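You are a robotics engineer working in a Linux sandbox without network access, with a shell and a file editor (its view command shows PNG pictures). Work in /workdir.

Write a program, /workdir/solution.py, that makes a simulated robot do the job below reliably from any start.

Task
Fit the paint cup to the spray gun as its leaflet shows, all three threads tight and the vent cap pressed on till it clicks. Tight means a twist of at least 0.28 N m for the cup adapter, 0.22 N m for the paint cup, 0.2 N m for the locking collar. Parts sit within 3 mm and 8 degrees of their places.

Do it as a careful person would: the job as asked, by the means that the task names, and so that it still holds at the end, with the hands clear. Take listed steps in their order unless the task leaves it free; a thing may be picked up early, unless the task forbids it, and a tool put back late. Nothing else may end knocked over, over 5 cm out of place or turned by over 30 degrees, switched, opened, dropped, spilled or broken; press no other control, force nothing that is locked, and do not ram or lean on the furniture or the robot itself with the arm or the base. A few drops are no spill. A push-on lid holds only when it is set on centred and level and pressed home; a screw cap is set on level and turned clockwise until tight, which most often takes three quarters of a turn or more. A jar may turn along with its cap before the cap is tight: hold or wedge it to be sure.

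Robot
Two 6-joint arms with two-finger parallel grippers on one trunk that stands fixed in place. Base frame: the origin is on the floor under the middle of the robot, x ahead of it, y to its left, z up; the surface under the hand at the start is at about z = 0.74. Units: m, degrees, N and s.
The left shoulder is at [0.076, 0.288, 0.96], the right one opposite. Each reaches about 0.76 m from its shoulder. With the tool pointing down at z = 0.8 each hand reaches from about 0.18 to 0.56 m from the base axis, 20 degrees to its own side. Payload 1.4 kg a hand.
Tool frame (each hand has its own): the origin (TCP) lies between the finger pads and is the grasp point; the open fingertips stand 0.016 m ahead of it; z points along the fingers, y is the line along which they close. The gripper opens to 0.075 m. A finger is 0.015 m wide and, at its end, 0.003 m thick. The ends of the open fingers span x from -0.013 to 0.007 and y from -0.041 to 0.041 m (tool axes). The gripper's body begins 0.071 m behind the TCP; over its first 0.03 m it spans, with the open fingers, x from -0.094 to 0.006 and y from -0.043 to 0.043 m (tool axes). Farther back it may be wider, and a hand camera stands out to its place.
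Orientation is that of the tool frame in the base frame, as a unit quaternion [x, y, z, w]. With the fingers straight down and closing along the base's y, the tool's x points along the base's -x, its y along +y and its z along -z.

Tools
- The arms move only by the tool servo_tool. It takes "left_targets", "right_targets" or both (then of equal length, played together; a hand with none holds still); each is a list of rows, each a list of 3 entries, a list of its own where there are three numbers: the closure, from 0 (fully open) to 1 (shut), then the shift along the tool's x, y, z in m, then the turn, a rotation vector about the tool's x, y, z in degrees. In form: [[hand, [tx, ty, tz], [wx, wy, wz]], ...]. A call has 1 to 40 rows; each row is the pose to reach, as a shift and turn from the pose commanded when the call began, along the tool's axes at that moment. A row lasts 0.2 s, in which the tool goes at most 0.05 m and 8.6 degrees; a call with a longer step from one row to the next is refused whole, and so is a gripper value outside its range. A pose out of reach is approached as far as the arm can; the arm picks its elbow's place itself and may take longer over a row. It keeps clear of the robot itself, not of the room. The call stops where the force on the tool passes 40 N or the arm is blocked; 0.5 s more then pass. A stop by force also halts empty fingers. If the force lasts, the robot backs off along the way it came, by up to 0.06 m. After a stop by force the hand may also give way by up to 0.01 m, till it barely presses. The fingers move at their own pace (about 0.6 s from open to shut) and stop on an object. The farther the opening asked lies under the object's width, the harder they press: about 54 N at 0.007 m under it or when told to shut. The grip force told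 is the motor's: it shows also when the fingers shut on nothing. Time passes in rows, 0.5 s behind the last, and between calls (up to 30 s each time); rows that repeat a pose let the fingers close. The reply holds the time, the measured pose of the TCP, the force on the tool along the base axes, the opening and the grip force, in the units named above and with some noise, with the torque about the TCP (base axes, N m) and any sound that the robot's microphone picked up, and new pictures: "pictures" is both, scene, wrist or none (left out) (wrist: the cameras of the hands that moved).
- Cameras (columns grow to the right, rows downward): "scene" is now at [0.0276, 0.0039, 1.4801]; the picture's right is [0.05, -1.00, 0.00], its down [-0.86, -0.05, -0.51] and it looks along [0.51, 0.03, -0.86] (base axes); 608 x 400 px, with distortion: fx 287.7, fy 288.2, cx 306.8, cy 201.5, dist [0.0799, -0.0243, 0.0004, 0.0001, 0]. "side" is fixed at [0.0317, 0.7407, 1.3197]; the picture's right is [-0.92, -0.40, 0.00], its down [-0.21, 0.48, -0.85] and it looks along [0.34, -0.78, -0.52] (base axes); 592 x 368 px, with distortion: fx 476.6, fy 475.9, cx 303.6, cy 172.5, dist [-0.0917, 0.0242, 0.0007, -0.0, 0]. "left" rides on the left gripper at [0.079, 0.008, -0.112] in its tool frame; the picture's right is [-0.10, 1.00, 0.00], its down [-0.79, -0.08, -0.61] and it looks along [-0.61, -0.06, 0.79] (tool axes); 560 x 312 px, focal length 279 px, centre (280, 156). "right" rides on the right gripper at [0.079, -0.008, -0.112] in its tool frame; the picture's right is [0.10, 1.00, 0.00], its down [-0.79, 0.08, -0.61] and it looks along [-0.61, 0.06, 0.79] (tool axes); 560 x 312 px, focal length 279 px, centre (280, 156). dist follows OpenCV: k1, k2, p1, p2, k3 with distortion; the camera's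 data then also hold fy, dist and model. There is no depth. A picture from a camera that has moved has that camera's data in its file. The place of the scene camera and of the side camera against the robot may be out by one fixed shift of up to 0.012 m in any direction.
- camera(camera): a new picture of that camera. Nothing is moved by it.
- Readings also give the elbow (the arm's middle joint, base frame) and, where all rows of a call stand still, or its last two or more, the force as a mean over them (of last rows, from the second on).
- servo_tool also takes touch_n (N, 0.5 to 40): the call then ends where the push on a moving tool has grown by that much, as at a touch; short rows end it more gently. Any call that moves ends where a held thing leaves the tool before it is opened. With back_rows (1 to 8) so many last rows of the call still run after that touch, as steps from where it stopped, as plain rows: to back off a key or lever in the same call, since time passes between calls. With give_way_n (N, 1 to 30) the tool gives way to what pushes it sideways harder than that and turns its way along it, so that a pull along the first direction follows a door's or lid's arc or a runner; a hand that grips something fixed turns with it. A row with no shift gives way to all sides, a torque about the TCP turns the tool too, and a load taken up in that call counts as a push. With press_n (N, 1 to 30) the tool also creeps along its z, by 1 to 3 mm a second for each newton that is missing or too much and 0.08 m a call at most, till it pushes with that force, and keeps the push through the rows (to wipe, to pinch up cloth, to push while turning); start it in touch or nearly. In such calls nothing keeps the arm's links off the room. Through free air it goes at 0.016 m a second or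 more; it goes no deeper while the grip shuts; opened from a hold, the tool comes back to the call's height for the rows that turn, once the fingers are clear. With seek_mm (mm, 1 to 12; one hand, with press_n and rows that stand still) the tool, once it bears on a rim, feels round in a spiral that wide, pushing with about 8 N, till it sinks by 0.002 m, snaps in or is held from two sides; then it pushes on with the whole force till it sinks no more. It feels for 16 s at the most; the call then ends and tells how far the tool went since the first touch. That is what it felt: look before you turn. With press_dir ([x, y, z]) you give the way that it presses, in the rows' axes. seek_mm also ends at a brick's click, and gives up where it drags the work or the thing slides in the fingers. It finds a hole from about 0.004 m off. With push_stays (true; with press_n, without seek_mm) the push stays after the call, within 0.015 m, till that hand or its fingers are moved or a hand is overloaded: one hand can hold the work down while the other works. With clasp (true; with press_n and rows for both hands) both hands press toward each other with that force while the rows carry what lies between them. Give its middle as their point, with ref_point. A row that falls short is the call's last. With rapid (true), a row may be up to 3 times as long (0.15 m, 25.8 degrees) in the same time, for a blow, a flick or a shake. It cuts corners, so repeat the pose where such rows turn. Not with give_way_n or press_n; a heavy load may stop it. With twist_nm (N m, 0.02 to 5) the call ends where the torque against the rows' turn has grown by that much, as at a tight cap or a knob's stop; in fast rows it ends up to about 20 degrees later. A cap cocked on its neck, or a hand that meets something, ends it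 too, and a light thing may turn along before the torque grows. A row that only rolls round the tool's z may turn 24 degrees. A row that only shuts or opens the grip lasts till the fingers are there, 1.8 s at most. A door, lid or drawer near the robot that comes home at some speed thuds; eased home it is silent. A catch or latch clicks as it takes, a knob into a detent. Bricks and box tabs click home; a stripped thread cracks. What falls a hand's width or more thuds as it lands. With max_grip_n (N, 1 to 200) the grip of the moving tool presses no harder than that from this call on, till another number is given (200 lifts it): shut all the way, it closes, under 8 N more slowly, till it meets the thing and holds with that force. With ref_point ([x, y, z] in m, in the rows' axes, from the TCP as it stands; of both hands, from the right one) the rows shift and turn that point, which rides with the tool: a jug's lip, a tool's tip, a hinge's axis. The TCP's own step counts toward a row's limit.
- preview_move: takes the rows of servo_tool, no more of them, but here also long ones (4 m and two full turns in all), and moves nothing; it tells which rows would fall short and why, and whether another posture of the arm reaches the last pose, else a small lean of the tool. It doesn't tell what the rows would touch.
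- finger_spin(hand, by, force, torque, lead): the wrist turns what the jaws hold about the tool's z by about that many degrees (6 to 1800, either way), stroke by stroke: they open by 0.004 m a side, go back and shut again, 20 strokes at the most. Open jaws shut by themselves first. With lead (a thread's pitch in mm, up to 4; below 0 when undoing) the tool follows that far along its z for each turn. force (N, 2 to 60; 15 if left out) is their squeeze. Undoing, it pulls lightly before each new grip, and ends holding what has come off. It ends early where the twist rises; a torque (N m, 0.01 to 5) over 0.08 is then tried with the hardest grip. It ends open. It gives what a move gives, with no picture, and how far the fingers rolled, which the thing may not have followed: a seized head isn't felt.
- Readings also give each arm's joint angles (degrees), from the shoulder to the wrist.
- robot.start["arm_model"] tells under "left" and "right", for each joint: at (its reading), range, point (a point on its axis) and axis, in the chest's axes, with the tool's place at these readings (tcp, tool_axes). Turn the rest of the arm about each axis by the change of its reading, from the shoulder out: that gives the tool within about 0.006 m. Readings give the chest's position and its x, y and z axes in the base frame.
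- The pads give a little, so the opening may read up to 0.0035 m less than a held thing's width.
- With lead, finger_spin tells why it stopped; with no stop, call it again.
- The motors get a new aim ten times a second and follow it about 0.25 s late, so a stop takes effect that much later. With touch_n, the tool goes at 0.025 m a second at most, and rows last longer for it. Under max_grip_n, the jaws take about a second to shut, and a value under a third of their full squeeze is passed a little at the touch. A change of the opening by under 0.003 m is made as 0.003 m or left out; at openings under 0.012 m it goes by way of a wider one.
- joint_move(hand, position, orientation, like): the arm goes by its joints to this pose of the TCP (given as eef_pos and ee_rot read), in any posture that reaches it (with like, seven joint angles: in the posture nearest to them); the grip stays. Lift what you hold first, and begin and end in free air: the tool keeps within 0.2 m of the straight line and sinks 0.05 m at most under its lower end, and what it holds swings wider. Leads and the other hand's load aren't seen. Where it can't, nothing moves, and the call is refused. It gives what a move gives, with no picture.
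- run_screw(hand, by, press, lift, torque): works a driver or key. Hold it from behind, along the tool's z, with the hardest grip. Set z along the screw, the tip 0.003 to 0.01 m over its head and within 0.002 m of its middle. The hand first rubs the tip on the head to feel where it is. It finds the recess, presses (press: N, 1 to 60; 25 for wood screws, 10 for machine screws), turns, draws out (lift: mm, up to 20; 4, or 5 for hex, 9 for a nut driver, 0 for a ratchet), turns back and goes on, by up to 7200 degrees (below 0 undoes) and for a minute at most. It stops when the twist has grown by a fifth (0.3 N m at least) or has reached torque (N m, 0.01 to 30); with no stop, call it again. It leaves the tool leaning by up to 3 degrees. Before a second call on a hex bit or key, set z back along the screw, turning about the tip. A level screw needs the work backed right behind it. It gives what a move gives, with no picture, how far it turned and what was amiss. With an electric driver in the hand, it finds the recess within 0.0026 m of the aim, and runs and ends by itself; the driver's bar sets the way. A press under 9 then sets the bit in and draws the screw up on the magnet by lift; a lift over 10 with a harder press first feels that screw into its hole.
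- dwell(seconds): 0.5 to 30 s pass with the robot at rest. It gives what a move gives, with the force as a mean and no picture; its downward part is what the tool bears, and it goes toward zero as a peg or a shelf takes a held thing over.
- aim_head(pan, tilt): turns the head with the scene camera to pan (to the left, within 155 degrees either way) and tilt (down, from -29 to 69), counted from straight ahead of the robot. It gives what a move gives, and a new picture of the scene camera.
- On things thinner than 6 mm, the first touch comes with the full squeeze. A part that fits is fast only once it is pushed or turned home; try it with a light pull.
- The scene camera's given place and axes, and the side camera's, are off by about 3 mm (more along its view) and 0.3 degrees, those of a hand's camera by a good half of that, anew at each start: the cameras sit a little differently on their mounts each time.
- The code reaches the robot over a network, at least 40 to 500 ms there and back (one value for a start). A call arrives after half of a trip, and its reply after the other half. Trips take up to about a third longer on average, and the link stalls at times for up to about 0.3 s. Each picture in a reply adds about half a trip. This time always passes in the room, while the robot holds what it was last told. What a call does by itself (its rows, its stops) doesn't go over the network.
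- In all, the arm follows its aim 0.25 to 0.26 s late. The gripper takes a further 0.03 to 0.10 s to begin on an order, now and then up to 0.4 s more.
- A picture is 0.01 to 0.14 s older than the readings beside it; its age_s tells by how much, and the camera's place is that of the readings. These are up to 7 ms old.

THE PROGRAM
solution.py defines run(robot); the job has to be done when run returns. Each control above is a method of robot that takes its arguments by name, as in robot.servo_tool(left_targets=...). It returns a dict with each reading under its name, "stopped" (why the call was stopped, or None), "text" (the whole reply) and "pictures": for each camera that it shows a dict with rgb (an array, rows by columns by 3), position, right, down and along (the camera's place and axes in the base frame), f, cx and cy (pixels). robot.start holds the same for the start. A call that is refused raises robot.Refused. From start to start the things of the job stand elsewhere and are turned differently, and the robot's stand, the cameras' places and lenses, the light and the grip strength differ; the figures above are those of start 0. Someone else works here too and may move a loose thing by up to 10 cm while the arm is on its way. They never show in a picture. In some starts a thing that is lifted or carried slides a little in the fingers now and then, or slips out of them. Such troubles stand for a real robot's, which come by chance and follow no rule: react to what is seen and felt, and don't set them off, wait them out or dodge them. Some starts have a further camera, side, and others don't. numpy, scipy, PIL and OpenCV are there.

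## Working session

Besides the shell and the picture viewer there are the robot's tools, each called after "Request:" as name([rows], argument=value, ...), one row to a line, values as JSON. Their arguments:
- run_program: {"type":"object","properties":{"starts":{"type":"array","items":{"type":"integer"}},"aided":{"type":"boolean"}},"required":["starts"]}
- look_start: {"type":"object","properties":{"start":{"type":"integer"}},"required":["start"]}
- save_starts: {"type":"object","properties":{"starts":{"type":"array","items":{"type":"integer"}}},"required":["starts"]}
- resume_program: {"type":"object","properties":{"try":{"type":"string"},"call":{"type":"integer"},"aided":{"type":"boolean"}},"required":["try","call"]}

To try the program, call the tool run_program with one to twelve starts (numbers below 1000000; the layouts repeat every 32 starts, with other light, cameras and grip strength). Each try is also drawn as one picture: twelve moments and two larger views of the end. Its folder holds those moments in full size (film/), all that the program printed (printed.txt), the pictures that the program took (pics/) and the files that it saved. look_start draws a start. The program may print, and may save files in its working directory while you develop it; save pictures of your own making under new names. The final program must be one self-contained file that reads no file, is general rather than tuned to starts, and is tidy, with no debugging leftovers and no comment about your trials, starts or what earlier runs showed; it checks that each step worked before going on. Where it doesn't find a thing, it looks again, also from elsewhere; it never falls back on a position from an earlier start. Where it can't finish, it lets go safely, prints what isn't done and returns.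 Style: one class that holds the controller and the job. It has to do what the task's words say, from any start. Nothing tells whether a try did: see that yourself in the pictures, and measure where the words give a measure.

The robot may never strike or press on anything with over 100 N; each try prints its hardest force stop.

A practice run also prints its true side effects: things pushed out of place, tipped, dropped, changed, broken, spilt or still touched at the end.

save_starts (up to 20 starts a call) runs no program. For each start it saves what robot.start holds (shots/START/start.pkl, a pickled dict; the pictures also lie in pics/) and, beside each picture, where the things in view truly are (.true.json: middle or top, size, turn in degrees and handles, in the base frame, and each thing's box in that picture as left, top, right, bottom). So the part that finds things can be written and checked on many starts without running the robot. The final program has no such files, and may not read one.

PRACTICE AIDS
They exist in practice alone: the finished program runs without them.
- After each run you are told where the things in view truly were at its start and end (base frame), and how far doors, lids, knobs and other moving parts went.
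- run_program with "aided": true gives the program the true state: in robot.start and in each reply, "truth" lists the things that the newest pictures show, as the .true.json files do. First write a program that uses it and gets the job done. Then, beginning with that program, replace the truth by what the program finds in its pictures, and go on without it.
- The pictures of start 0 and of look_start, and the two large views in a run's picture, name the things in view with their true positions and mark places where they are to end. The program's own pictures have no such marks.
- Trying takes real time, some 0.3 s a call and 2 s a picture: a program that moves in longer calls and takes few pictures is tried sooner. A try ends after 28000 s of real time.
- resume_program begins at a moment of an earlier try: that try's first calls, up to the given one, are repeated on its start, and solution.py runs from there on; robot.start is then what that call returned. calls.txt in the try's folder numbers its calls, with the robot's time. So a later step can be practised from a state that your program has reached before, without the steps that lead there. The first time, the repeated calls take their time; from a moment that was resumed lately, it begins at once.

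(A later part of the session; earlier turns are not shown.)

```bash
cd /workdir; cat q4.py; python q4.py 023; for s in 31 4 5 23; do echo == $s; awk '/==== cup adapter/,/==== plug filter/' runs/023_start$s/log.txt | grep -E 'tight|snug|turn 1|turn 9|turning|SETB' | sed -E 's/part +tcp.*F /F /' | cut -c1-120 | head -60; done
```

```text
from devj import *
import glob,sys
for d in sorted(glob.glob(f'runs/{sys.argv[1]}_start*')):
    L=open(d+'/log.txt').read().split('\n'); vs=undump(d+'/views.pkl'); out=[]
    for name in ('cup adapter','paint cup','locking collar'):
        ns=[int(l.split()[0][1:]) for l in L if f'inspect {short(name)} ' in l and '[' in l]
        ys=[[v for v in vs if v.n<=n][-1].T[name] for n in ns]
        out.append(short(name)+' '+' '.join(f"{y['centre'][2]*1000:.0f}:{(ys[0]['yaw']-y['yaw']+180)%360-180:.0f}" for y in ys)+f" end {(ys[0]['yaw']-vs[-1].T[name]['yaw']+180)%360-180:.0f}" if ys else '')
    print(d[5:],' | '.join(out))
023_start0 adapter 887:0 884:19 end 26 | cup 920:0 916:3 end 7 | collar 960:0 954:3 end 3
023_start12 adapter 887:0 884:36 end 37 | cup 920:0 916:2 end 1 | collar 960:0 end 0
023_start15 adapter 887:0 884:19 end 23 | cup 920:0 916:2 end 4 | collar 960:0 954:3 end 3
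023_start18 adapter 887:0 884:23 end 30 | cup 920:0 916:5 end 7 | collar 960:0 954:3 end 3
023_start21 adapter 887:0 884:34 end 37 | cup 920:0 916:2 end 3 | collar 960:0 954:0 end 0
023_start23 adapter 887:0 884:6 884:30 end 34 | cup 920:0 916:2 end 3 | collar 960:0 954:2 end 2
023_start26 adapter 887:0 884:18 end 28 | cup 920:0 916:7 end 11 | collar 960:0 954:5 end 5
023_start29 adapter 887:0 884:24 end 32 | cup 920:0 920:0 916:5 end 9 | collar 960:0 954:3 end 3
023_start31 adapter 887:0 884:18 end 28 | cup 920:0 916:8 end 11 | collar 960:0 954:3 end 3
023_start4 adapter 887:0 884:17 end 28 | cup 920:0 916:7 end 11 | collar 960:0 954:4 end 4
023_start5 adapter 887:0 884:6 884:21 end 24 | cup 920:0 916:4 end 5 | collar 960:0 954:11 end 11
023_start9 adapter 887:0 884:16 end 27 | cup 920:0 916:5 end 11 | collar 960:0 954:7 end 7
== 31
[166 261] turning left pitch 0 level 8.0 arc 200.0
[204 349] turn 1000 tw 0.05 F [1.7, -1.1, 0.7] T [-0.05, 0.03, 0.05] w 0.0263 14.3
[211 365] turn 1080 tw -0.04 F [-0.4, -0.3, 0.3] T [-0.02, 0.0, -0.04] w 0.0263 8.6
[213 367]   snug False tw 0.08 F [-0.6, -0.7, 0.0] T [0.03, 0.01, 0.08] w 0.0263 8.4
[214 370] turn 1128 tw -0.08 F [-0.2, 1.5, -0.4] T [0.0, 0.01, -0.08] w 0.0265 10.3
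[216 372]   snug False tw 0.10 F [1.6, -0.3, 0.3] T [0.05, 0.01, 0.1] w 0.0263 10.0
[217 375] turn 1173 tw -0.05 F [0.3, 0.5, 0.8] T [0.08, -0.03, -0.05] w 0.0265 10.2
[219 377]   snug False tw 0.06 F [0.4, -0.4, 1.5] T [0.02, 0.03, 0.06] w 0.0265 9.5
[220 379] turn 1192 tw 0.11 F [0.0, 0.2, 0.1] T [-0.02, -0.01, 0.11] w 0.0266 10.6
[228 391] turn 1195 tw -0.15 F [0.5, -2.1, 2.2] T [0.02, -0.02, -0.15] w 0.0263 12.1
[230 394]   snug False tw 0.07 F [0.2, 0.0, 0.2] T [-0.02, 0.02, 0.07] w 0.0261 11.8
[231 395] turn 1208 tw -0.05 F [1.7, -1.2, 2.0] T [-0.01, 0.0, -0.05] w 0.0265 13.4
[233 397]   snug False tw 0.10 F [-0.5, 1.1, 0.2] T [0.06, 0.0, 0.1] w 0.0263 14.1
[234 399] turn 1231 tw -0.06 F [0.6, -1.0, 1.0] T [-0.04, -0.02, -0.06] w 0.0259 11.2
[236 401]   snug False tw 0.05 F [0.2, 0.5, 0.0] T [0.08, -0.02, 0.05] w 0.0261 11.5
[237 402] turn 1236 tw -0.06 F [1.0, -0.1, -0.3] T [-0.03, 0.0, -0.06] w 0.0261 11.8
[239 404]   snug False tw 0.07 F [0.5, 0.7, 0.7] T [0.03, -0.01, 0.07] w 0.0261 12.4
[240 405] turn 1245 tw -0.07 F [1.5, -0.3, 0.2] T [-0.09, 0.05, -0.07] w 0.0263 12.1
[242 407]   snug False tw 0.09 F [0.1, 0.4, -0.6] T [0.16, 0.01, 0.09] w 0.0263 12.8
[243 409] turn 1270 tw -0.07 F [0.5, 1.2, -1.3] T [-0.02, 0.04, -0.07] w 0.0261 12.5
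[245 411]   snug True tw 0.14 F [0.4, -0.3, 0.1] T [0.0, 0.04, 0.14] w 0.0261 11.7
[252 420] tight 1.8 tw 0.31 F [-3.3, 0.5, -0.3] T [0.12, -0.03, 0.31] w 0.0256 55.6
[253 420] tight 3.3 tw 0.23 F [-0.7, -0.3, 0.3] T [0.07, -0.05, 0.23] w 0.0256 54.9
[254 421] tight 6.3 tw 0.31 F [-1.8, -0.4, -0.3] T [0.08, -0.11, 0.31] w 0.0256 55.2
[258 425] tight 7.9 tw 0.27 F [-0.6, -0.2, 0.7] T [0.2, -0.05, 0.22] w 0.0256 55.1
[262 430] tight 10.1 tw 0.32 F [-0.2, -0.4, 0.3] T [0.13, -0.06, 0.23] w 0.0256 55.6
[263 431] tight 10.6 tw 0.34 F [0.7, -1.4, 0.7] T [0.13, -0.07, 0.34] w 0.0256 54.7
[267 435] tight 12.6 tw 0.31 F [0.1, -0.3, 0.0] T [0.13, 0.09, 0.26] w 0.0256 55.6
[271 439] tight 13.9 tw 0.33 F [-0.1, 0.3, -0.3] T [0.1, 0.17, 0.3] w 0.0256 55.1
[275 443] tight 15.6 tw 0.30 F [0.5, -0.5, 0.2] T [0.11, 0.1, 0.24] w 0.0256 54.7
[279 448] tight 17.3 tw 0.38 F [0.6, -1.5, 1.4] T [0.15, 0.1, 0.3] w 0.0256 55.0
[283 452] tight 18.3 tw 0.39 F [0.0, -1.0, 0.9] T [0.23, 0.13, 0.33] w 0.0256 54.9
[287 456] tight 20.1 tw 0.42 F [0.6, -0.8, 0.9] T [0.18, 0.14, 0.31] w 0.0256 54.8
== 4
[165 308] turning left pitch 10 level 9.1 arc 170.0
[179 338] turn 170 tw 0.02 F [-1.4, 0.3, 0.6] T [0.02, 0.05, 0.02] w 0.0258 11.7
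[216 440] turn 1018 tw 0.02 F [0.9, -0.8, 1.7] T [0.05, 0.06, 0.02] w 0.0265 15.8
[224 458] turn 1083 tw -0.04 F [-0.1, 0.1, -0.3] T [0.01, -0.01, -0.04] w 0.0258 14.1
[226 461]   snug False tw 0.01 F [-0.7, -0.5, -0.7] T [0.02, 0.0, 0.01] w 0.0258 14.1
[227 462] turn 1088 tw -0.04 F [0.3, 0.3, 0.9] T [-0.03, 0.02, -0.04] w 0.0258 13.8
[229 465]   snug False tw 0.07 F [1.0, -1.1, -0.2] T [0.05, 0.01, 0.07] w 0.0258 13.9
[230 467] turn 1108 tw -0.02 F [0.0, -0.1, -0.3] T [0.01, 0.04, -0.02] w 0.0262 14.9
[232 470]   snug False tw 0.07 F [0.9, -0.2, 0.3] T [0.06, -0.01, 0.07] w 0.0262 15.4
[233 472] turn 1132 tw -0.04 F [0.8, -0.5, 0.5] T [-0.03, 0.03, -0.04] w 0.0258 14.0
[235 474]   snug False tw 0.05 F [1.1, 0.5, 0.2] T [0.04, -0.04, 0.05] w 0.0258 13.6
[236 477] turn 1149 tw -0.04 F [0.7, 0.7, 0.2] T [0.0, 0.0, -0.04] w 0.0262 15.1
[238 479]   snug False tw 0.09 F [0.1, 0.4, -0.5] T [0.02, -0.03, 0.09] w 0.0262 15.5
[239 482] turn 1173 tw -0.07 F [0.9, 0.4, -0.2] T [0.01, 0.03, -0.07] w 0.0258 13.7
[241 484]   snug True tw 0.07 F [1.1, -0.7, 0.4] T [-0.03, 0.0, 0.08] w 0.0258 13.7
[248 497] tight 2.5 tw 0.13 F [-1.0, 0.2, 1.3] T [0.05, -0.05, 0.13] w 0.0255 59.4
[249 498] tight 6.1 tw 0.33 F [-3.6, 1.7, -0.5] T [-0.09, -0.08, 0.34] w 0.0255 58.7
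[250 499] tight 7.4 tw 0.23 F [1.5, -1.5, 0.3] T [0.03, -0.06, 0.23] w 0.0255 59.3
[254 505] tight 10.1 tw 0.23 F [0.1, 0.3, -0.3] T [-0.08, -0.03, 0.16] w 0.0255 59.0
[255 506] tight 12.1 tw 0.30 F [-0.3, -0.9, -0.5] T [-0.01, -0.04, 0.3] w 0.0255 59.2
[259 511] tight 13.9 tw 0.29 F [-0.5, -0.8, -0.3] T [-0.06, -0.03, 0.21] w 0.0255 59.0
[260 513] tight 14.9 tw 0.34 F [-1.1, -0.7, 0.4] T [0.0, -0.03, 0.34] w 0.0255 58.6
[264 518] tight 17.1 tw 0.31 F [-0.6, -1.0, 1.1] T [0.03, 0.02, 0.21] w 0.0255 59.0
[268 523] tight 18.5 tw 0.31 F [-1.5, -1.4, -0.8] T [0.01, 0.02, 0.26] w 0.0255 59.3
[272 529] tight 19.8 tw 0.29 F [-1.2, -0.8, -0.2] T [0.03, 0.04, 0.23] w 0.0255 59.0
[276 534] tight 21.4 tw 0.33 F [-1.6, -0.4, 0.5] T [0.01, 0.02, 0.27] w 0.0255 59.3
[280 540] tight 22.8 tw 0.38 F [0.6, -0.4, 0.2] T [0.0, 0.0, 0.31] w 0.0255 59.7
[284 545] tight 24.4 tw 0.38 F [0.7, -1.3, 0.8] T [0.02, 0.03, 0.31] w 0.0258 58.9
[288 550] tight 25.6 tw 0.42 F [0.0, -1.3, 1.2] T [0.09, 0.0, 0.32] w 0.0258 59.4
== 5
[179 331] turning left pitch 10 level 9.1 arc 165.0
[191 354] turn 165 tw 0.05 F [1.8, -1.5, -0.1] T [-0.02, 0.02, 0.06] w 0.0262 12.4
[230 449] turn 988 tw 0.05 F [4.3, -2.1, 2.0] T [0.08, 0.08, 0.07] w 0.026 10.7
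[239 468] turn 1093 tw -0.08 F [1.1, 0.0, -0.4] T [0.01, 0.01, -0.08] w 0.0262 11.1
[241 471]   snug False tw 0.05 F [0.0, 0.6, 0.9] T [-0.03, 0.04, 0.05] w 0.026 10.0
[242 472] turn 1098 tw -0.04 F [0.3, 0.3, 0.0] T [0.0, 0.02, -0.04] w 0.026 10.1
[244 475]   snug False tw 0.07 F [-0.9, 0.9, 0.2] T [0.0, 0.04, 0.07] w 0.026 10.0
[245 478] turn 1141 tw -0.04 F [1.2, -0.8, 0.7] T [0.02, 0.0, -0.04] w 0.026 10.6
[247 481]   snug False tw 0.08 F [1.2, -0.2, 0.3] T [-0.01, -0.01, 0.08] w 0.026 10.5
[254 494] turn 1144 tw -0.00 F [-0.8, 0.4, 0.4] T [-0.05, -0.03, 0.0] w 0.0265 12.8
[256 497]   snug False tw 0.09 F [1.4, -1.5, 0.8] T [0.0, 0.0, 0.08] w 0.0265 13.8
[257 499] turn 1163 tw -0.02 F [0.1, 0.2, 0.9] T [-0.01, -0.02, -0.02] w 0.026 11.0
[259 501]   snug False tw 0.07 F [1.3, -0.6, 0.6] T [0.03, 0.0, 0.07] w 0.026 11.0
[260 504] turn 1208 tw -0.08 F [-0.1, 1.1, 0.0] T [-0.07, 0.02, -0.08] w 0.026 12.0
[262 507]   snug False tw 0.09 F [1.3, -0.2, 0.8] T [0.04, -0.03, 0.09] w 0.026 11.4
[263 509] turn 1226 tw -0.07 F [0.8, 1.0, 0.8] T [-0.01, 0.03, -0.07] w 0.0265 13.0
[265 512]   snug False tw 0.08 F [1.0, -0.8, 0.5] T [0.02, -0.01, 0.08] w 0.0265 13.4
[266 514] turn 1248 tw -0.08 F [1.5, 0.8, -0.1] T [-0.04, 0.04, -0.08] w 0.026 11.6
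[268 516]   snug False tw 0.10 F [0.8, -0.1, 1.7] T [0.04, 0.01, 0.1] w 0.026 11.6
[269 520] turn 1290 tw -0.02 F [0.4, -0.8, 0.2] T [0.08, 0.11, -0.02] w 0.0262 12.2
[271 522]   snug False tw 0.07 F [-1.2, 0.1, -1.2] T [-0.05, -0.01, 0.07] w 0.0262 12.1
[279 536] turn 1292 tw -0.06 F [-1.1, 0.2, 0.4] T [0.03, 0.01, -0.06] w 0.0265 12.2
[281 539]   snug False tw 0.04 F [-1.3, 1.0, 0.2] T [-0.03, -0.01, 0.04] w 0.0265 12.3
[282 541] turn 1316 tw -0.08 F [0.5, 0.6, 0.7] T [0.0, -0.01, -0.08] w 0.0262 11.1
[284 544]   snug False tw 0.11 F [-1.0, 0.0, 0.2] T [0.03, -0.02, 0.11] w 0.026 9.9
[285 547] turn 1359 tw -0.05 F [1.7, 0.6, 0.2] T [-0.05, 0.0, -0.05] w 0.0262 10.7
[287 549]   snug False tw 0.10 F [1.0, -1.5, 0.7] T [0.01, -0.02, 0.1] w 0.026 10.3
[288 552] turn 1401 tw -0.08 F [0.6, -0.3, 1.0] T [-0.01, 0.03, -0.08] w 0.026 10.9
[290 555]   snug False tw 0.06 F [0.0, 0.4, -0.2] T [0.02, -0.04, 0.06] w 0.026 9.8
[291 558] turn 1443 tw -0.07 F [0.8, 0.1, -0.6] T [0.02, 0.07, -0.07] w 0.0262 11.0
[293 560]   snug False tw 0.06 F [-0.6, 1.6, -0.6] T [-0.04, -0.01, 0.06] w 0.0262 10.5
[301 576] turn 1444 tw -0.07 F [-0.2, 0.6, 0.2] T [-0.06, -0.04, -0.07] w 0.0262 11.6
[303 578]   snug False tw 0.10 F [-0.3, -0.5, 0.2] T [0.02, 0.03, 0.1] w 0.0262 11.6
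[304 580] turn 1469 tw -0.06 F [-0.3, -0.9, -0.3] T [-0.03, -0.01, -0.06] w 0.0262 10.3
[306 583]   snug False tw 0.07 F [0.0, 0.1, 0.5] T [-0.01, -0.01, 0.07] w 0.026 11.0
[307 588] turn 1563 tw -0.04 F [-1.0, 0.1, -1.3] T [-0.01, 0.0, -0.03] w 0.0 14.0
[309 591]   snug False tw 0.05 F [0.7, -1.4, 0.8] T [-0.02, 0.01, 0.05] w 0.0 13.9
[310 593] turn 1598 tw -0.03 F [-2.0, 0.3, -1.0] T [-0.02, 0.03, 0.01] w 0.0 14.0
[318 608] turn 1602 tw -0.07 F [0.0, 0.3, 1.6] T [0.0, -0.02, -0.07] w 0.0265 10.1
[320 610]   snug False tw 0.06 F [-0.5, 1.1, -0.2] T [-0.03, 0.02, 0.06] w 0.0265 10.4
[321 618] turn 1760 tw 0.16 F [-3.3, 2.1, 0.1] T [0.01, -0.03, 0.15] w 0.026 8.3
[330 634] turn 1766 tw -0.06 F [0.7, -1.0, 0.2] T [0.0, -0.01, -0.06] w 0.0265 9.9
[332 637]   snug False tw 0.06 F [0.1, -0.9, 0.5] T [0.03, 0.02, 0.06] w 0.0265 10.6
[333 641] turn 1834 tw -0.11 F [-0.6, 1.4, 0.1] T [-0.01, 0.0, -0.11] w 0.0262 9.0
[335 644]   snug False tw 0.03 F [0.0, -0.1, 0.8] T [0.04, -0.01, 0.03] w 0.0262 9.0
[336 647] turn 1876 tw -0.08 F [0.7, 1.1, 0.3] T [-0.01, 0.02, -0.08] w 0.0262 8.8
[338 650]   snug False tw 0.08 F [0.3, -0.2, -0.3] T [0.0, -0.01, 0.08] w 0.0262 9.3
[339 652] turn 1916 tw 0.08 F [1.6, -0.7, 1.7] T [0.02, 0.04, 0.08] w 0.0262 7.7
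[341 655] SETBACK the cup adapter turns without getting tight
[348 666] turning left pitch 10 level 9.1 arc 165.0
[361 687]   snug True tw 0.10 F [-0.1, -0.6, 0.2] T [0.01, 0.01, 0.1] w 0.026 16.2
[368 696] tight 2.1 tw 0.21 F [-0.2, -0.6, 0.8] T [0.05, -0.06, 0.21] w 0.0255 57.1
[369 697] tight 5.1 tw 0.22 F [-1.5, 0.0, -0.1] T [0.09, 0.11, 0.22] w 0.0255 57.2
[373 702] tight 8.5 tw 0.29 F [-1.0, -1.1, -0.3] T [-0.02, -0.04, 0.22] w 0.0255 56.5
[374 704] tight 9.9 tw 0.35 F [3.7, -2.2, 0.4] T [0.25, 0.28, 0.34] w 0.0255 56.5
[378 709] tight 11.8 tw 0.35 F [-0.3, -0.7, 0.1] T [-0.01, 0.01, 0.25] w 0.0255 56.9
[382 714] tight 13.2 tw 0.32 F [-0.3, -1.1, -0.3] T [0.0, 0.04, 0.26] w 0.0255 57.5
[386 720] tight 14.7 tw 0.34 F [-0.7, -0.3, 0.1] T [-0.02, -0.03, 0.27] w 0.0255 57.5
[390 725] tight 16.2 tw 0.32 F [-1.4, -0.8, -0.6] T [0.06, 0.01, 0.25] w 0.0255 57.0
[394 730] tight 17.5 tw 0.34 F [0.8, -1.1, 0.5] T [0.07, 0.04, 0.27] w 0.0255 56.8
== 23
[174 264] turning left pitch 5 level 8.6 arc 200.0
[215 355] turn 1000 tw 0.07 F [0.8, 0.6, -0.6] T [-0.05, -0.02, 0.07] w 0.0262 11.7
[223 371] turn 1092 tw -0.05 F [-1.1, 1.1, -1.0] T [0.02, 0.0, -0.05] w 0.0262 12.6
[225 372]   snug False tw 0.09 F [0.1, -0.3, 0.8] T [-0.01, 0.02, 0.09] w 0.0262 11.8
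[226 374] turn 1097 tw -0.06 F [-0.3, 0.3, -0.2] T [-0.05, 0.05, -0.06] w 0.0262 11.8
[228 376]   snug False tw 0.06 F [-0.6, 0.4, 0.1] T [0.0, 0.0, 0.06] w 0.0262 11.8
[229 379] turn 1143 tw -0.07 F [-0.8, 1.0, 0.0] T [-0.02, 0.06, -0.07] w 0.0262 11.9
[231 380]   snug False tw 0.11 F [1.6, 0.2, 0.4] T [-0.04, -0.04, 0.11] w 0.0262 11.7
[232 384] turn 1186 tw -0.02 F [-1.1, 0.8, 0.1] T [0.05, -0.03, -0.02] w 0.0262 10.9
[234 386]   snug False tw 0.04 F [1.1, -0.8, 0.9] T [0.0, 0.03, 0.04] w 0.0262 11.3
[242 399] turn 1197 tw -0.08 F [0.6, 0.0, 0.3] T [-0.03, 0.01, -0.08] w 0.0262 9.6
[244 401]   snug False tw 0.07 F [-0.6, -0.1, -0.5] T [0.0, 0.05, 0.07] w 0.0262 10.0
[245 404] turn 1242 tw -0.05 F [1.2, 0.8, 1.7] T [-0.05, 0.01, -0.05] w 0.0262 10.4
[247 405]   snug False tw 0.00 F [0.6, 0.9, 0.7] T [0.03, 0.02, 0.0] w 0.0262 10.0
[248 408] turn 1284 tw -0.01 F [-0.8, 0.2, 0.4] T [0.0, -0.02, -0.01] w 0.0262 9.9
[250 410]   snug False tw 0.10 F [0.1, 0.1, 0.4] T [0.01, 0.02, 0.1] w 0.0262 9.6
[251 415] turn 1377 tw 0.12 F [2.0, 0.0, -0.1] T [-0.08, 0.01, 0.12] w 0.0262 10.8
[260 429] turn 1391 tw -0.03 F [0.8, -0.6, 0.0] T [0.01, 0.01, -0.03] w 0.0262 9.9
[262 431]   snug False tw 0.07 F [-0.5, -0.3, 0.9] T [0.04, 0.01, 0.07] w 0.0262 9.4
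[263 434] turn 1436 tw -0.09 F [-0.9, 2.7, -0.8] T [-0.03, -0.03, -0.09] w 0.0262 10.1
[265 436]   snug False tw 0.06 F [0.2, 0.4, 0.4] T [-0.04, -0.02, 0.06] w 0.0262 10.2
[266 439] turn 1478 tw -0.05 F [-1.4, 0.7, -1.4] T [-0.01, 0.02, -0.05] w 0.0262 10.3
[268 441]   snug False tw 0.09 F [-0.7, 0.7, -0.2] T [-0.03, 0.0, 0.09] w 0.0262 9.7
[269 444] turn 1520 tw -0.09 F [0.1, 1.1, -1.7] T [-0.02, 0.06, -0.09] w 0.0262 9.9
[271 446]   snug False tw 0.04 F [0.8, 0.1, 0.5] T [0.01, 0.05, 0.04] w 0.0262 10.1
[272 448] turn 1562 tw -0.04 F [-2.0, 1.2, -3.1] T [0.07, 0.0, -0.04] w 0.0262 10.2
[274 450]   snug False tw 0.07 F [0.9, -0.6, 0.5] T [-0.01, 0.03, 0.07] w 0.0262 9.5
[283 464] turn 1575 tw -0.06 F [1.7, -0.9, -0.2] T [0.02, 0.0, -0.06] w 0.0262 9.7
[285 466]   snug False tw 0.06 F [0.6, -0.6, 1.2] T [-0.03, 0.03, 0.06] w 0.0262 10.4
[286 469] turn 1620 tw -0.07 F [1.5, 0.9, 1.7] T [-0.03, -0.04, -0.07] w 0.0262 10.3
[288 471]   snug False tw 0.05 F [0.5, 0.0, 0.0] T [0.06, 0.02, 0.05] w 0.0262 10.1
[289 474] turn 1662 tw -0.05 F [0.0, -0.1, 0.0] T [0.04, 0.05, -0.05] w 0.0262 10.3
[291 476]   snug False tw 0.09 F [-1.1, 1.2, -0.3] T [-0.02, -0.04, 0.09] w 0.0262 10.2
[292 481] turn 1754 tw 0.15 F [1.8, -1.6, 0.7] T [0.01, 0.04, 0.14] w 0.0262 11.2
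[301 495] turn 1769 tw -0.03 F [1.6, -0.5, 1.2] T [0.04, -0.04, -0.03] w 0.0262 10.1
[303 497]   snug False tw 0.07 F [0.1, 0.1, -0.1] T [0.01, 0.01, 0.07] w 0.0262 9.5
[304 502] turn 1859 tw -0.08 F [0.2, 1.2, 0.6] T [-0.05, 0.07, -0.08] w 0.0262 10.1
[306 504]   snug False tw 0.04 F [0.6, -0.8, 1.2] T [0.03, -0.02, 0.04] w 0.0262 10.3
[307 507] turn 1900 tw -0.09 F [-0.4, 0.3, 0.3] T [0.01, 0.03, -0.09] w 0.0262 10.6
[309 509]   snug False tw 0.07 F [-0.7, 0.5, -0.3] T [0.0, -0.01, 0.07] w 0.0262 10.5
[310 512] turn 1943 tw -0.05 F [0.2, 0.2, -0.4] T [0.0, 0.01, -0.05] w 0.0262 9.6
[312 514]   snug False tw 0.06 F [0.0, 0.7, -0.5] T [-0.03, 0.0, 0.06] w 0.0262 10.0
[321 528] turn 1957 tw -0.06 F [0.8, -0.2, 2.0] T [0.0, 0.0, -0.06] w 0.0262 10.0
[323 530]   snug False tw 0.05 F [0.6, -1.5, 0.8] T [0.0, 0.04, 0.05] w 0.0262 9.1
[326 535]   snug False tw 0.03 F [0.2, -0.3, 0.3] T [-0.02, 0.05, 0.03] w 0.0262 9.6
[329 540]   snug False tw 0.08 F [-0.3, 1.0, -0.6] T [0.0, -0.04, 0.08] w 0.0262 9.9
[332 544]   snug False tw 0.07 F [0.8, -0.3, -0.1] T [0.03, 0.02, 0.07] w 0.0262 9.6
[335 549]   snug False tw 0.07 F [-1.0, 0.6, 0.6] T [0.0, -0.02, 0.07] w 0.0266 12.1
[338 552] SETBACK the cup adapter turns without getting tight
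[345 562] turning left pitch 5 level 8.6 arc 200.0
[357 578] turn 16 tw 0.01 F [1.0, 0.0, -0.3] T [0.01, 0.03, 0.01] w 0.0262 9.2
[359 580]   snug True tw 0.08 F [0.1, -0.2, 1.2] T [0.05, 0.0, 0.08] w 0.0262 9.0
[367 588] tight 2.6 tw 0.20 F [2.0, -1.3, 0.2] T [0.01, -0.01, 0.19] w 0.0259 49.4
[368 589] tight 5.7 tw 0.19 F [-1.1, -0.9, -0.4] T [0.08, 0.12, 0.19] w 0.0259 50.4
[369 590] tight 10.1 tw 0.11 F [1.5, -0.8, 0.4] T [0.07, 0.06, 0.11] w 0.0259 50.2
[370 590] tight 13.9 tw 0.17 F [-4.1, 1.8, 0.0] T [-0.04, -0.06, 0.18] w 0.0255 50.1
[371 591] tight 17.1 tw 0.24 F [-3.5, 1.3, 0.3] T [-0.07, -0.03, 0.25] w 0.0255 50.0
[372 592] tight 19.5 tw 0.31 F [1.6, -0.7, 0.4] T [0.16, 0.08, 0.31] w 0.0255 50.1
[373 593] tight 20.8 tw 0.27 F [-0.5, -1.2, 0.4] T [0.08, 0.16, 0.27] w 0.0255 50.8
[377 597] tight 23.5 tw 0.30 F [0.3, -0.7, -0.3] T [-0.04, 0.07, 0.25] w 0.0255 49.6
```

```bash
cd /workdir; for s in 0 12 15 18 21 23 26 29 31 4 5 9; do for p in 'cup adapter/,/==== plug filter' 'paint cup/,/==== cup liner' 'locking collar/,/==== vent'; do echo -n "$s ${p:0:9}: "; awk "/==== $p/" runs/023_start$s/log.txt | grep -E '\] tight ' | awk '{printf "%d:%.0f ", $4, $6*100; w=$NF} END {print " grip", w}'; done; done; echo; for s in 0 12 15 18 21 23 26 29 31 4 5 9; do for p in 'cup adapter/,/==== plug filter' 'paint cup/,/==== cup liner' 'locking collar/,/==== vent'; do echo -n "$s ${p:0:9}: "; awk "/==== $p/" runs/023_start$s/log.txt | grep -E '\] (turn|  snug) ' | awk '$3=="turn"{t=$4} $3=="snug"{printf "%d%s ", t, substr($4,1,1)} END {print ""}' | cut -c1-100; done; done
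```

```text
0 cup adapt: 1:31 3:21 6:23 8:30 11:27 13:28 14:30 16:29 18:34 20:30 21:37 22:33 24:37 25:40  grip 53.5
0 paint cup: 2:20 5:22 7:23 9:17 12:25 14:28 15:31 17:24 19:29 21:28 22:26 23:42  grip 31.6
0 locking c: 1:25 4:33 5:25 7:37 8:42  grip 31.0
12 cup adapt: 2:16 6:19 9:30 10:32 13:31 14:30 16:33 18:32 19:27 22:35 23:33 24:35 26:28 29:21 32:21 36:13 40:15 44:23 46:32 48:32 50:30 52:37 52:36 54:35 56:34 58:30 59:25 63:20 66:33 68:29 69:32 71:33 2:15 6:28 8:32 10:33 11:34 12:34 14:33 15:30 17:33 19:36 21:21 24:29 26:30 27:35 29:37 30:37 32:34 33:36 35:41 36:36 38:33 40:32 42:28 44:24 48:15 52:20 55:20 58:35 59:33 61:35 62:35 64:35 65:35 67:31 69:32 71:25 2:20 6:20 10:23 12:35 13:31 15:31 17:31 18:39 20:37 21:38 23:34 24:34 26:26 29:24 32:31 33:35 35:37 36:36 38:39 39:36 41:38 42:37 44:38 45:33 47:34 48:31 51:12 55:21 58:27 60:33 61:30 64:32 65:35 66:33 68:44  grip 51.9
12 paint cup: 2:22 5:30 6:25 8:25 10:26 12:31 14:31 16:25 18:33 19:37 20:50  grip 30.6
12 locking c:  grip 
15 cup adapt: 2:11 6:20 9:31 10:28 13:34 14:33 15:34 17:33 18:32 20:36 21:30 23:25 27:18 31:22 34:21 36:25 39:37 40:33 42:36 43:34 45:43  grip 54.8
15 paint cup: 1:28 2:37  grip 32.1
15 locking c: 2:27 3:28 5:23 7:23 9:23 11:23 12:25 14:43  grip 31.7
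18 cup adapt: 2:23 5:24 8:24 11:27 14:34 15:29 17:36 19:34 21:24 24:33 26:33 26:33 28:39 30:35 31:39 33:38 34:40 36:38 37:41 39:44  grip 55.0
18 paint cup: 3:16 6:26 8:21 10:27 12:27 13:24 16:31 18:29 19:28 21:24 23:28 24:44  grip 33.0
18 locking c: 2:21 4:29 6:26 7:28 9:27 10:27 12:27 13:28 15:40  grip 31.4
21 cup adapt: 2:15 6:22 9:27 12:36 13:35 15:28 17:36 19:35 21:32 22:28 25:32 27:28 30:26 33:39 34:34 36:36 38:37 38:37 40:38 42:36 42:39 44:36 46:34 48:33 49:36 51:32 53:29 56:29 59:24 62:22 66:24 69:33 70:38 2:29 4:36 6:31 8:31 10:34 12:29 14:25 18:26 20:23 24:27 26:37 28:30 30:38 31:39 33:33 35:34 37:32 38:31 41:25 44:30 46:37 48:34 49:40 51:38 52:38 53:39 55:36 57:35 58:32 60:38 62:30 65:27 67:18 71:26 2:33 4:36 5:36 6:35 7:34 9:36 11:34 12:35 14:37 16:33 18:32 20:35 21:34 23:30 25:26 29:27 31:29 33:35 34:36 36:35 37:38 38:44 39:52  grip 52.4
21 paint cup: 2:25 4:29 5:26 7:32 8:32 10:32 11:30 13:33 14:32 15:44  grip 30.0
21 locking c: 2:21 4:23 6:26 7:27 8:24 10:28 12:28 13:29 15:24 16:27 17:26 19:28 21:27 22:25 24:40  grip 30.4
23 cup adapt: 2:20 5:19 10:11 13:17 17:24 19:31 20:27 23:30 25:29 26:33 28:31 30:35 31:35 32:34 34:32 35:35 37:36 38:35 39:35 42:27 45:21 47:29 49:35 50:36 52:35 53:35 55:37 56:37 58:34 60:34 61:29 64:24 68:19 70:28 2:20 5:29 7:30 8:32 10:36 11:35 13:34 14:37 16:34 17:32 18:32 20:31 22:23 25:21 29:17 33:18 36:30 38:34 39:33 41:32 42:35 43:35 45:37 47:34 49:32 50:29 52:22 55:33 56:24 59:34 60:36 62:40 63:42  grip 49.5
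23 paint cup: 2:27 3:21 5:22 8:22 10:30 11:28 13:26 14:27 16:29 17:25 19:29 20:28 21:44  grip 33.1
23 locking c: 2:29 3:30 4:26 6:25 7:26 9:30 10:29 12:34 13:46  grip 31.9
26 cup adapt: 2:26 4:23 7:20 10:28 12:33 13:32 14:35 16:30 17:33 19:34 21:21 24:32 25:29 27:32 28:35 30:39 31:37 33:37 34:41  grip 57.2
26 paint cup: 2:19 4:28 6:28 7:21 9:29 11:27 12:22 14:24 16:28 17:26 19:26 21:28 22:30 23:26 25:28 26:28 28:30 29:32 30:36  grip 31.3
26 locking c: 2:15 5:25 7:24 9:25 10:28 12:24 13:26 15:28 17:26 18:25 20:30 22:29 23:31 24:38  grip 30.1
29 cup adapt: 2:18 5:27 8:30 10:28 12:25 15:29 16:32 18:29 20:36 21:33 23:35 24:31 26:33 27:30 29:35 31:28 33:33 35:27 37:31 39:34 40:37 42:35 43:37 44:37 46:41  grip 53.5
29 paint cup: 2:20 5:21 8:31 10:25 12:28 14:29 16:26 18:36 19:38 20:42  grip 31.1
29 locking c: 3:22 4:25 6:27 7:27 9:24 10:27 12:26 14:21 16:28 17:26 19:25 20:28 21:24 22:45  grip 30.9
31 cup adapt: 1:31 3:23 6:31 7:27 10:32 10:34 12:31 13:33 15:30 17:38 18:39 20:42  grip 54.8
31 paint cup: 2:16 4:25 5:17 8:21 10:23 11:28 12:27 14:26 16:25 18:26 19:29 20:27 22:25 23:27 25:28 26:32 27:33 29:36  grip 31.8
31 locking c: 2:23 4:20 6:24 8:23 9:29 11:23 13:26 14:27 16:29 17:27 19:26 20:28 22:29 23:37  grip 32.2
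4 cup adapt: 2:13 6:33 7:23 10:23 12:30 13:29 14:34 17:31 18:31 19:29 21:33 22:38 24:38 25:42  grip 59.4
4 paint cup: 2:25 4:24 6:30 7:34 9:34 11:42  grip 34.2
4 locking c: 2:23 4:20 5:24 7:26 8:24 10:24 11:23 13:26 14:28 15:24 17:26 19:25 20:26 21:29 23:46  grip 30.7
5 cup adapt: 2:21 5:22 8:29 9:35 11:35 13:32 14:34 16:32 17:34 18:37 20:39 21:38 23:46  grip 57.1
5 paint cup: 2:25 4:18 7:28 8:31 9:32 11:28 12:26 14:35 15:48  grip 33.6
5 locking c: 2:22 4:30 5:28 7:30 9:31 10:30 11:46  grip 30.7
9 cup adapt: 2:11 6:8 10:17 13:19 17:25 18:30 20:28 22:34 23:32 25:32 26:32 28:36 29:40  grip 56.0
9 paint cup: 2:15 5:28 6:19 9:22 11:27 13:29 14:27 15:26 17:28 19:29 20:28 21:29 23:27 24:43  grip 33.3
9 locking c: 2:20 4:26 6:18 8:25 9:28 11:24 13:29 14:25 16:26 17:31 19:27 20:27 21:27 23:33 24:45  grip 32.2

0 cup adapt: 1092F 1097F 1143F 1146F 1147T 
0 paint cup: 702T 
0 locking c: 706F 711F 712T 
12 cup adapt: 1096F 1149F 1171F 1189F 1211F 1251F 1275F 1290T 1294T 1305F 1323T 
12 paint cup: 701T 
12 locking c: 
15 cup adapt: 1081F 1094F 1096F 1117F 1121F 1130F 1133F 1137F 1150F 1155F 1165T 
15 paint cup: 704F 709F 711F 713F 715F 716T 
15 locking c: 702F 705F 707T 
18 cup adapt: 1084F 1091F 1165F 1168F 1170F 1192F 1194F 1232F 1277F 1285F 1287F 1288F 1289T 
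18 paint cup: 704T 
18 locking c: 706F 710T 
21 cup adapt: 1081F 1082F 1085F 1090F 1094F 1095F 1096T 1098F 1101F 1113T 1116T 
21 paint cup: 708F 711T 
21 locking c: 704T 
23 cup adapt: 1092F 1097F 1143F 1186F 1197F 1242F 1284F 1391F 1436F 1478F 1520F 1562F 1575F 1620F 1662F 1769F 1859
23 paint cup: 706T 
23 locking c: 709F 712T 
26 cup adapt: 1081F 1087F 1092T 
26 paint cup: 701T 
26 locking c: 703T 
29 cup adapt: 1088F 1092F 1113F 1114F 1116F 1117F 1126T 
29 paint cup: 704F 710T 
29 locking c: 710T 
31 cup adapt: 1080F 1128F 1173F 1195F 1208F 1231F 1236F 1245F 1270T 
31 paint cup: 704T 
31 locking c: 705T 
4 cup adapt: 1083F 1088F 1108F 1132F 1149F 1173T 
4 paint cup: 705F 706F 708F 709T 
4 locking c: 707T 
5 cup adapt: 1093F 1098F 1141F 1144F 1163F 1208F 1226F 1248F 1290F 1292F 1316F 1359F 1401F 1443F 1444F 1469F 1563
5 paint cup: 708F 713T 
5 locking c: 718F 720F 724T 
9 cup adapt: 1078T 
9 paint cup: 702T 
9 locking c: 708T 
```

```bash
cd /workdir; cat lg.sh sm.sh; grep -n 'vent\|cap' runs/023_start26/log.txt | cut -c1-220 | head -30; echo; ./sm.sh 023_start12 840 960 200
```

```text
#!/bin/bash
# compact log: lg.sh run [from] [to] [width]
awk -v a=${2:-0} -v b=${3:-99999} '{n=substr($1,2)+0; if(n>=a&&n<=b) print}' runs/$1/log.txt | sed -E 's/ tcp \[[^]]*\]//; s/ +/ /g; s/\[ /[/g; s/, / /g; s/; the commanded pose is now the measured one//; s/ age 0//; s/ part lag/ lag/' | cut -c1-${4:-190}
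#!/bin/bash
# summary of a run without the small steps
./lg.sh $1 ${2:-0} ${3:-9999} 220 | grep -v "hover\|sink\|shut\|torque grew" | awk '{ if ($3=="dab") { printf "d"; nl=1 } else if ($3=="turn") { printf " t%s:%s", $4,$6; nl=1 } else if ($3=="snug") { printf " snug%s:%s", substr($4,1,1),$6; nl=1 } else if ($3=="tight") { printf " T%s:%s", $4,$6; nl=1 } else if ($3=="press") { printf " p%s", $4; nl=1 } else { if (nl) print ""; nl=0; print substr($0,1,'${4:-150}') } }'; echo
6:[56 62] spot cap 0.87 [-187.3  -68.5 -112.3] tilt 179 vs truth [0.7 2.5 3.7] tilt 180 age 0
263:[836 1238] ==== vent cap real 2230
264:[844 1249] close cap 0.90 [-188.4  -67.9 -111.1] tilt 178 vs truth [-0.4  3.1  4.9] tilt 180 age 0
265:[844 1249] SETBACK neither hand can get at the vent cap
266:[850 1278] close cap 0.88 [-187.2  -68.4 -110.7] tilt 178 vs truth [0.8 2.6 5.3] tilt 180 age 0
267:[850 1278] SETBACK neither hand can get at the vent cap
268:[856 1307] close cap 0.88 [-187.5  -68.4 -110.6] tilt 178 vs truth [0.5 2.6 5.4] tilt 180 age 0
269:[856 1307] SETBACK neither hand can get at the vent cap
270:[862 1336] close cap 0.88 [-187.4  -68.3 -110.7] tilt 178 vs truth [0.6 2.7 5.3] tilt 180 age 0
271:[862 1336] SETBACK neither hand can get at the vent cap
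272:[868 1365] close cap 0.90 [-187.7  -68.5 -110.5] tilt 178 vs truth [0.3 2.5 5.5] tilt 180 age 0
273:[868 1365] SETBACK neither hand can get at the vent cap
274:[874 1393] close cap 0.87 [-187.5  -68.4 -110.5] tilt 178 vs truth [0.5 2.6 5.5] tilt 180 age 0
275:[874 1393] SETBACK neither hand can get at the vent cap
276:[880 1422] close cap 0.88 [-187.6  -68.4 -110.7] tilt 178 vs truth [0.4 2.6 5.3] tilt 180 age 0
277:[880 1422] SETBACK neither hand can get at the vent cap

 T20.5:0.50
[850 1429] inspect cup 0.60 at [-0.9 -0.3 0.5] lean 1.3 gun [0.2 -0. ] vs truth [-0.1 -1.5 0.5] tilt 0
[850 1429] ==== cup liner real 2391
[856 1437] close liner 0.67 [84.9 -23.5 -91.5] tilt 1 vs truth [-3.1 5.5 0.5] tilt 0
[856 1437] plan liner right r 26 pitch 55 level 44.2 contact 9.5 play 20 cost 4.9/6.8 z [13.4 81.2 -56.8] 
[861 1451] sight 0.04 sup 0.49 moved [2.8 -1. 1.1] own [13.7 153.3 -66.4]
[861 1451] SETBACK the cup liner is no longer where it was
[869 1464] close liner 0.48 [78.9 -16.7 -87.4] tilt 2 vs truth [-8.1 11.3 4.6] tilt 0
[869 1464] gone liner 0.40
[874 1500] sight 0.18 sup 0.46 moved [3.7 -5.8 0.5] own [126. 31.1 -117.5]
[874 1500] SETBACK the cup liner is no longer where it was
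[882 1514] close liner 0.44 [75.6 -16.3 -86.8] tilt 3 vs truth [-11.4 11.7 5.2] tilt 0
[882 1514] gone liner 0.36
[887 1550] sight 0.10 sup 0.35 moved [-0.6 1.4 1.6] own [98.2 110.3 -77.9]
[887 1550] SETBACK the cup liner is no longer where it was
[895 1564] close liner 0.64 [80.9 -25.5 -90.9] tilt 1 vs truth [-5.1 3.5 1.1] tilt 0
[900 1599] sight 0.12 sup 0.47 moved [-3. 1.6 -2.5] own [107. 37.1 -147.9]
[900 1599] SETBACK the cup liner is no longer where it was
[908 1613] close liner 0.56 [79.7 -22.1 -90.2] tilt 1 vs truth [-5.3 4.9 1.8] tilt 0
[915 1650] sight 0.18 sup 0.53 moved [3.6 -3.3 3.5] own [111. 100.5 -62.2]
[915 1650] SETBACK the cup liner is no longer where it was
[924 1665] close liner 0.73 [84.7 -20.2 -92.4] tilt 1 vs truth [-3.3 0.8 -0.4] tilt 0
[924 1665] plan liner right r 26 pitch 60 level 44.1 contact 9.5 play 20 cost 8.5/10.6 z [14.4 85.5 -49.7] 
[929 1678] sight 0.38 sup 0.66 moved [5.1 0.1 0.4] own [34.1 151.5 -34.7]
[937 1690] grip own 0.20 0 3.0 vs truth [6.2 -4.3 0.4] tilt 1
[940 1695] grip own 0.27 0 1.2 vs truth [1.1 -2.9 2.7] tilt 3
[948 1709] line liner own 0.68 0 1.0 sup 0.63 0.47 at [-2.8 2.6 39.4] lean 4.5 gun [0.6 -0.4] vs truth [2.6 -2. -0.2] tilt 4
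dd
```

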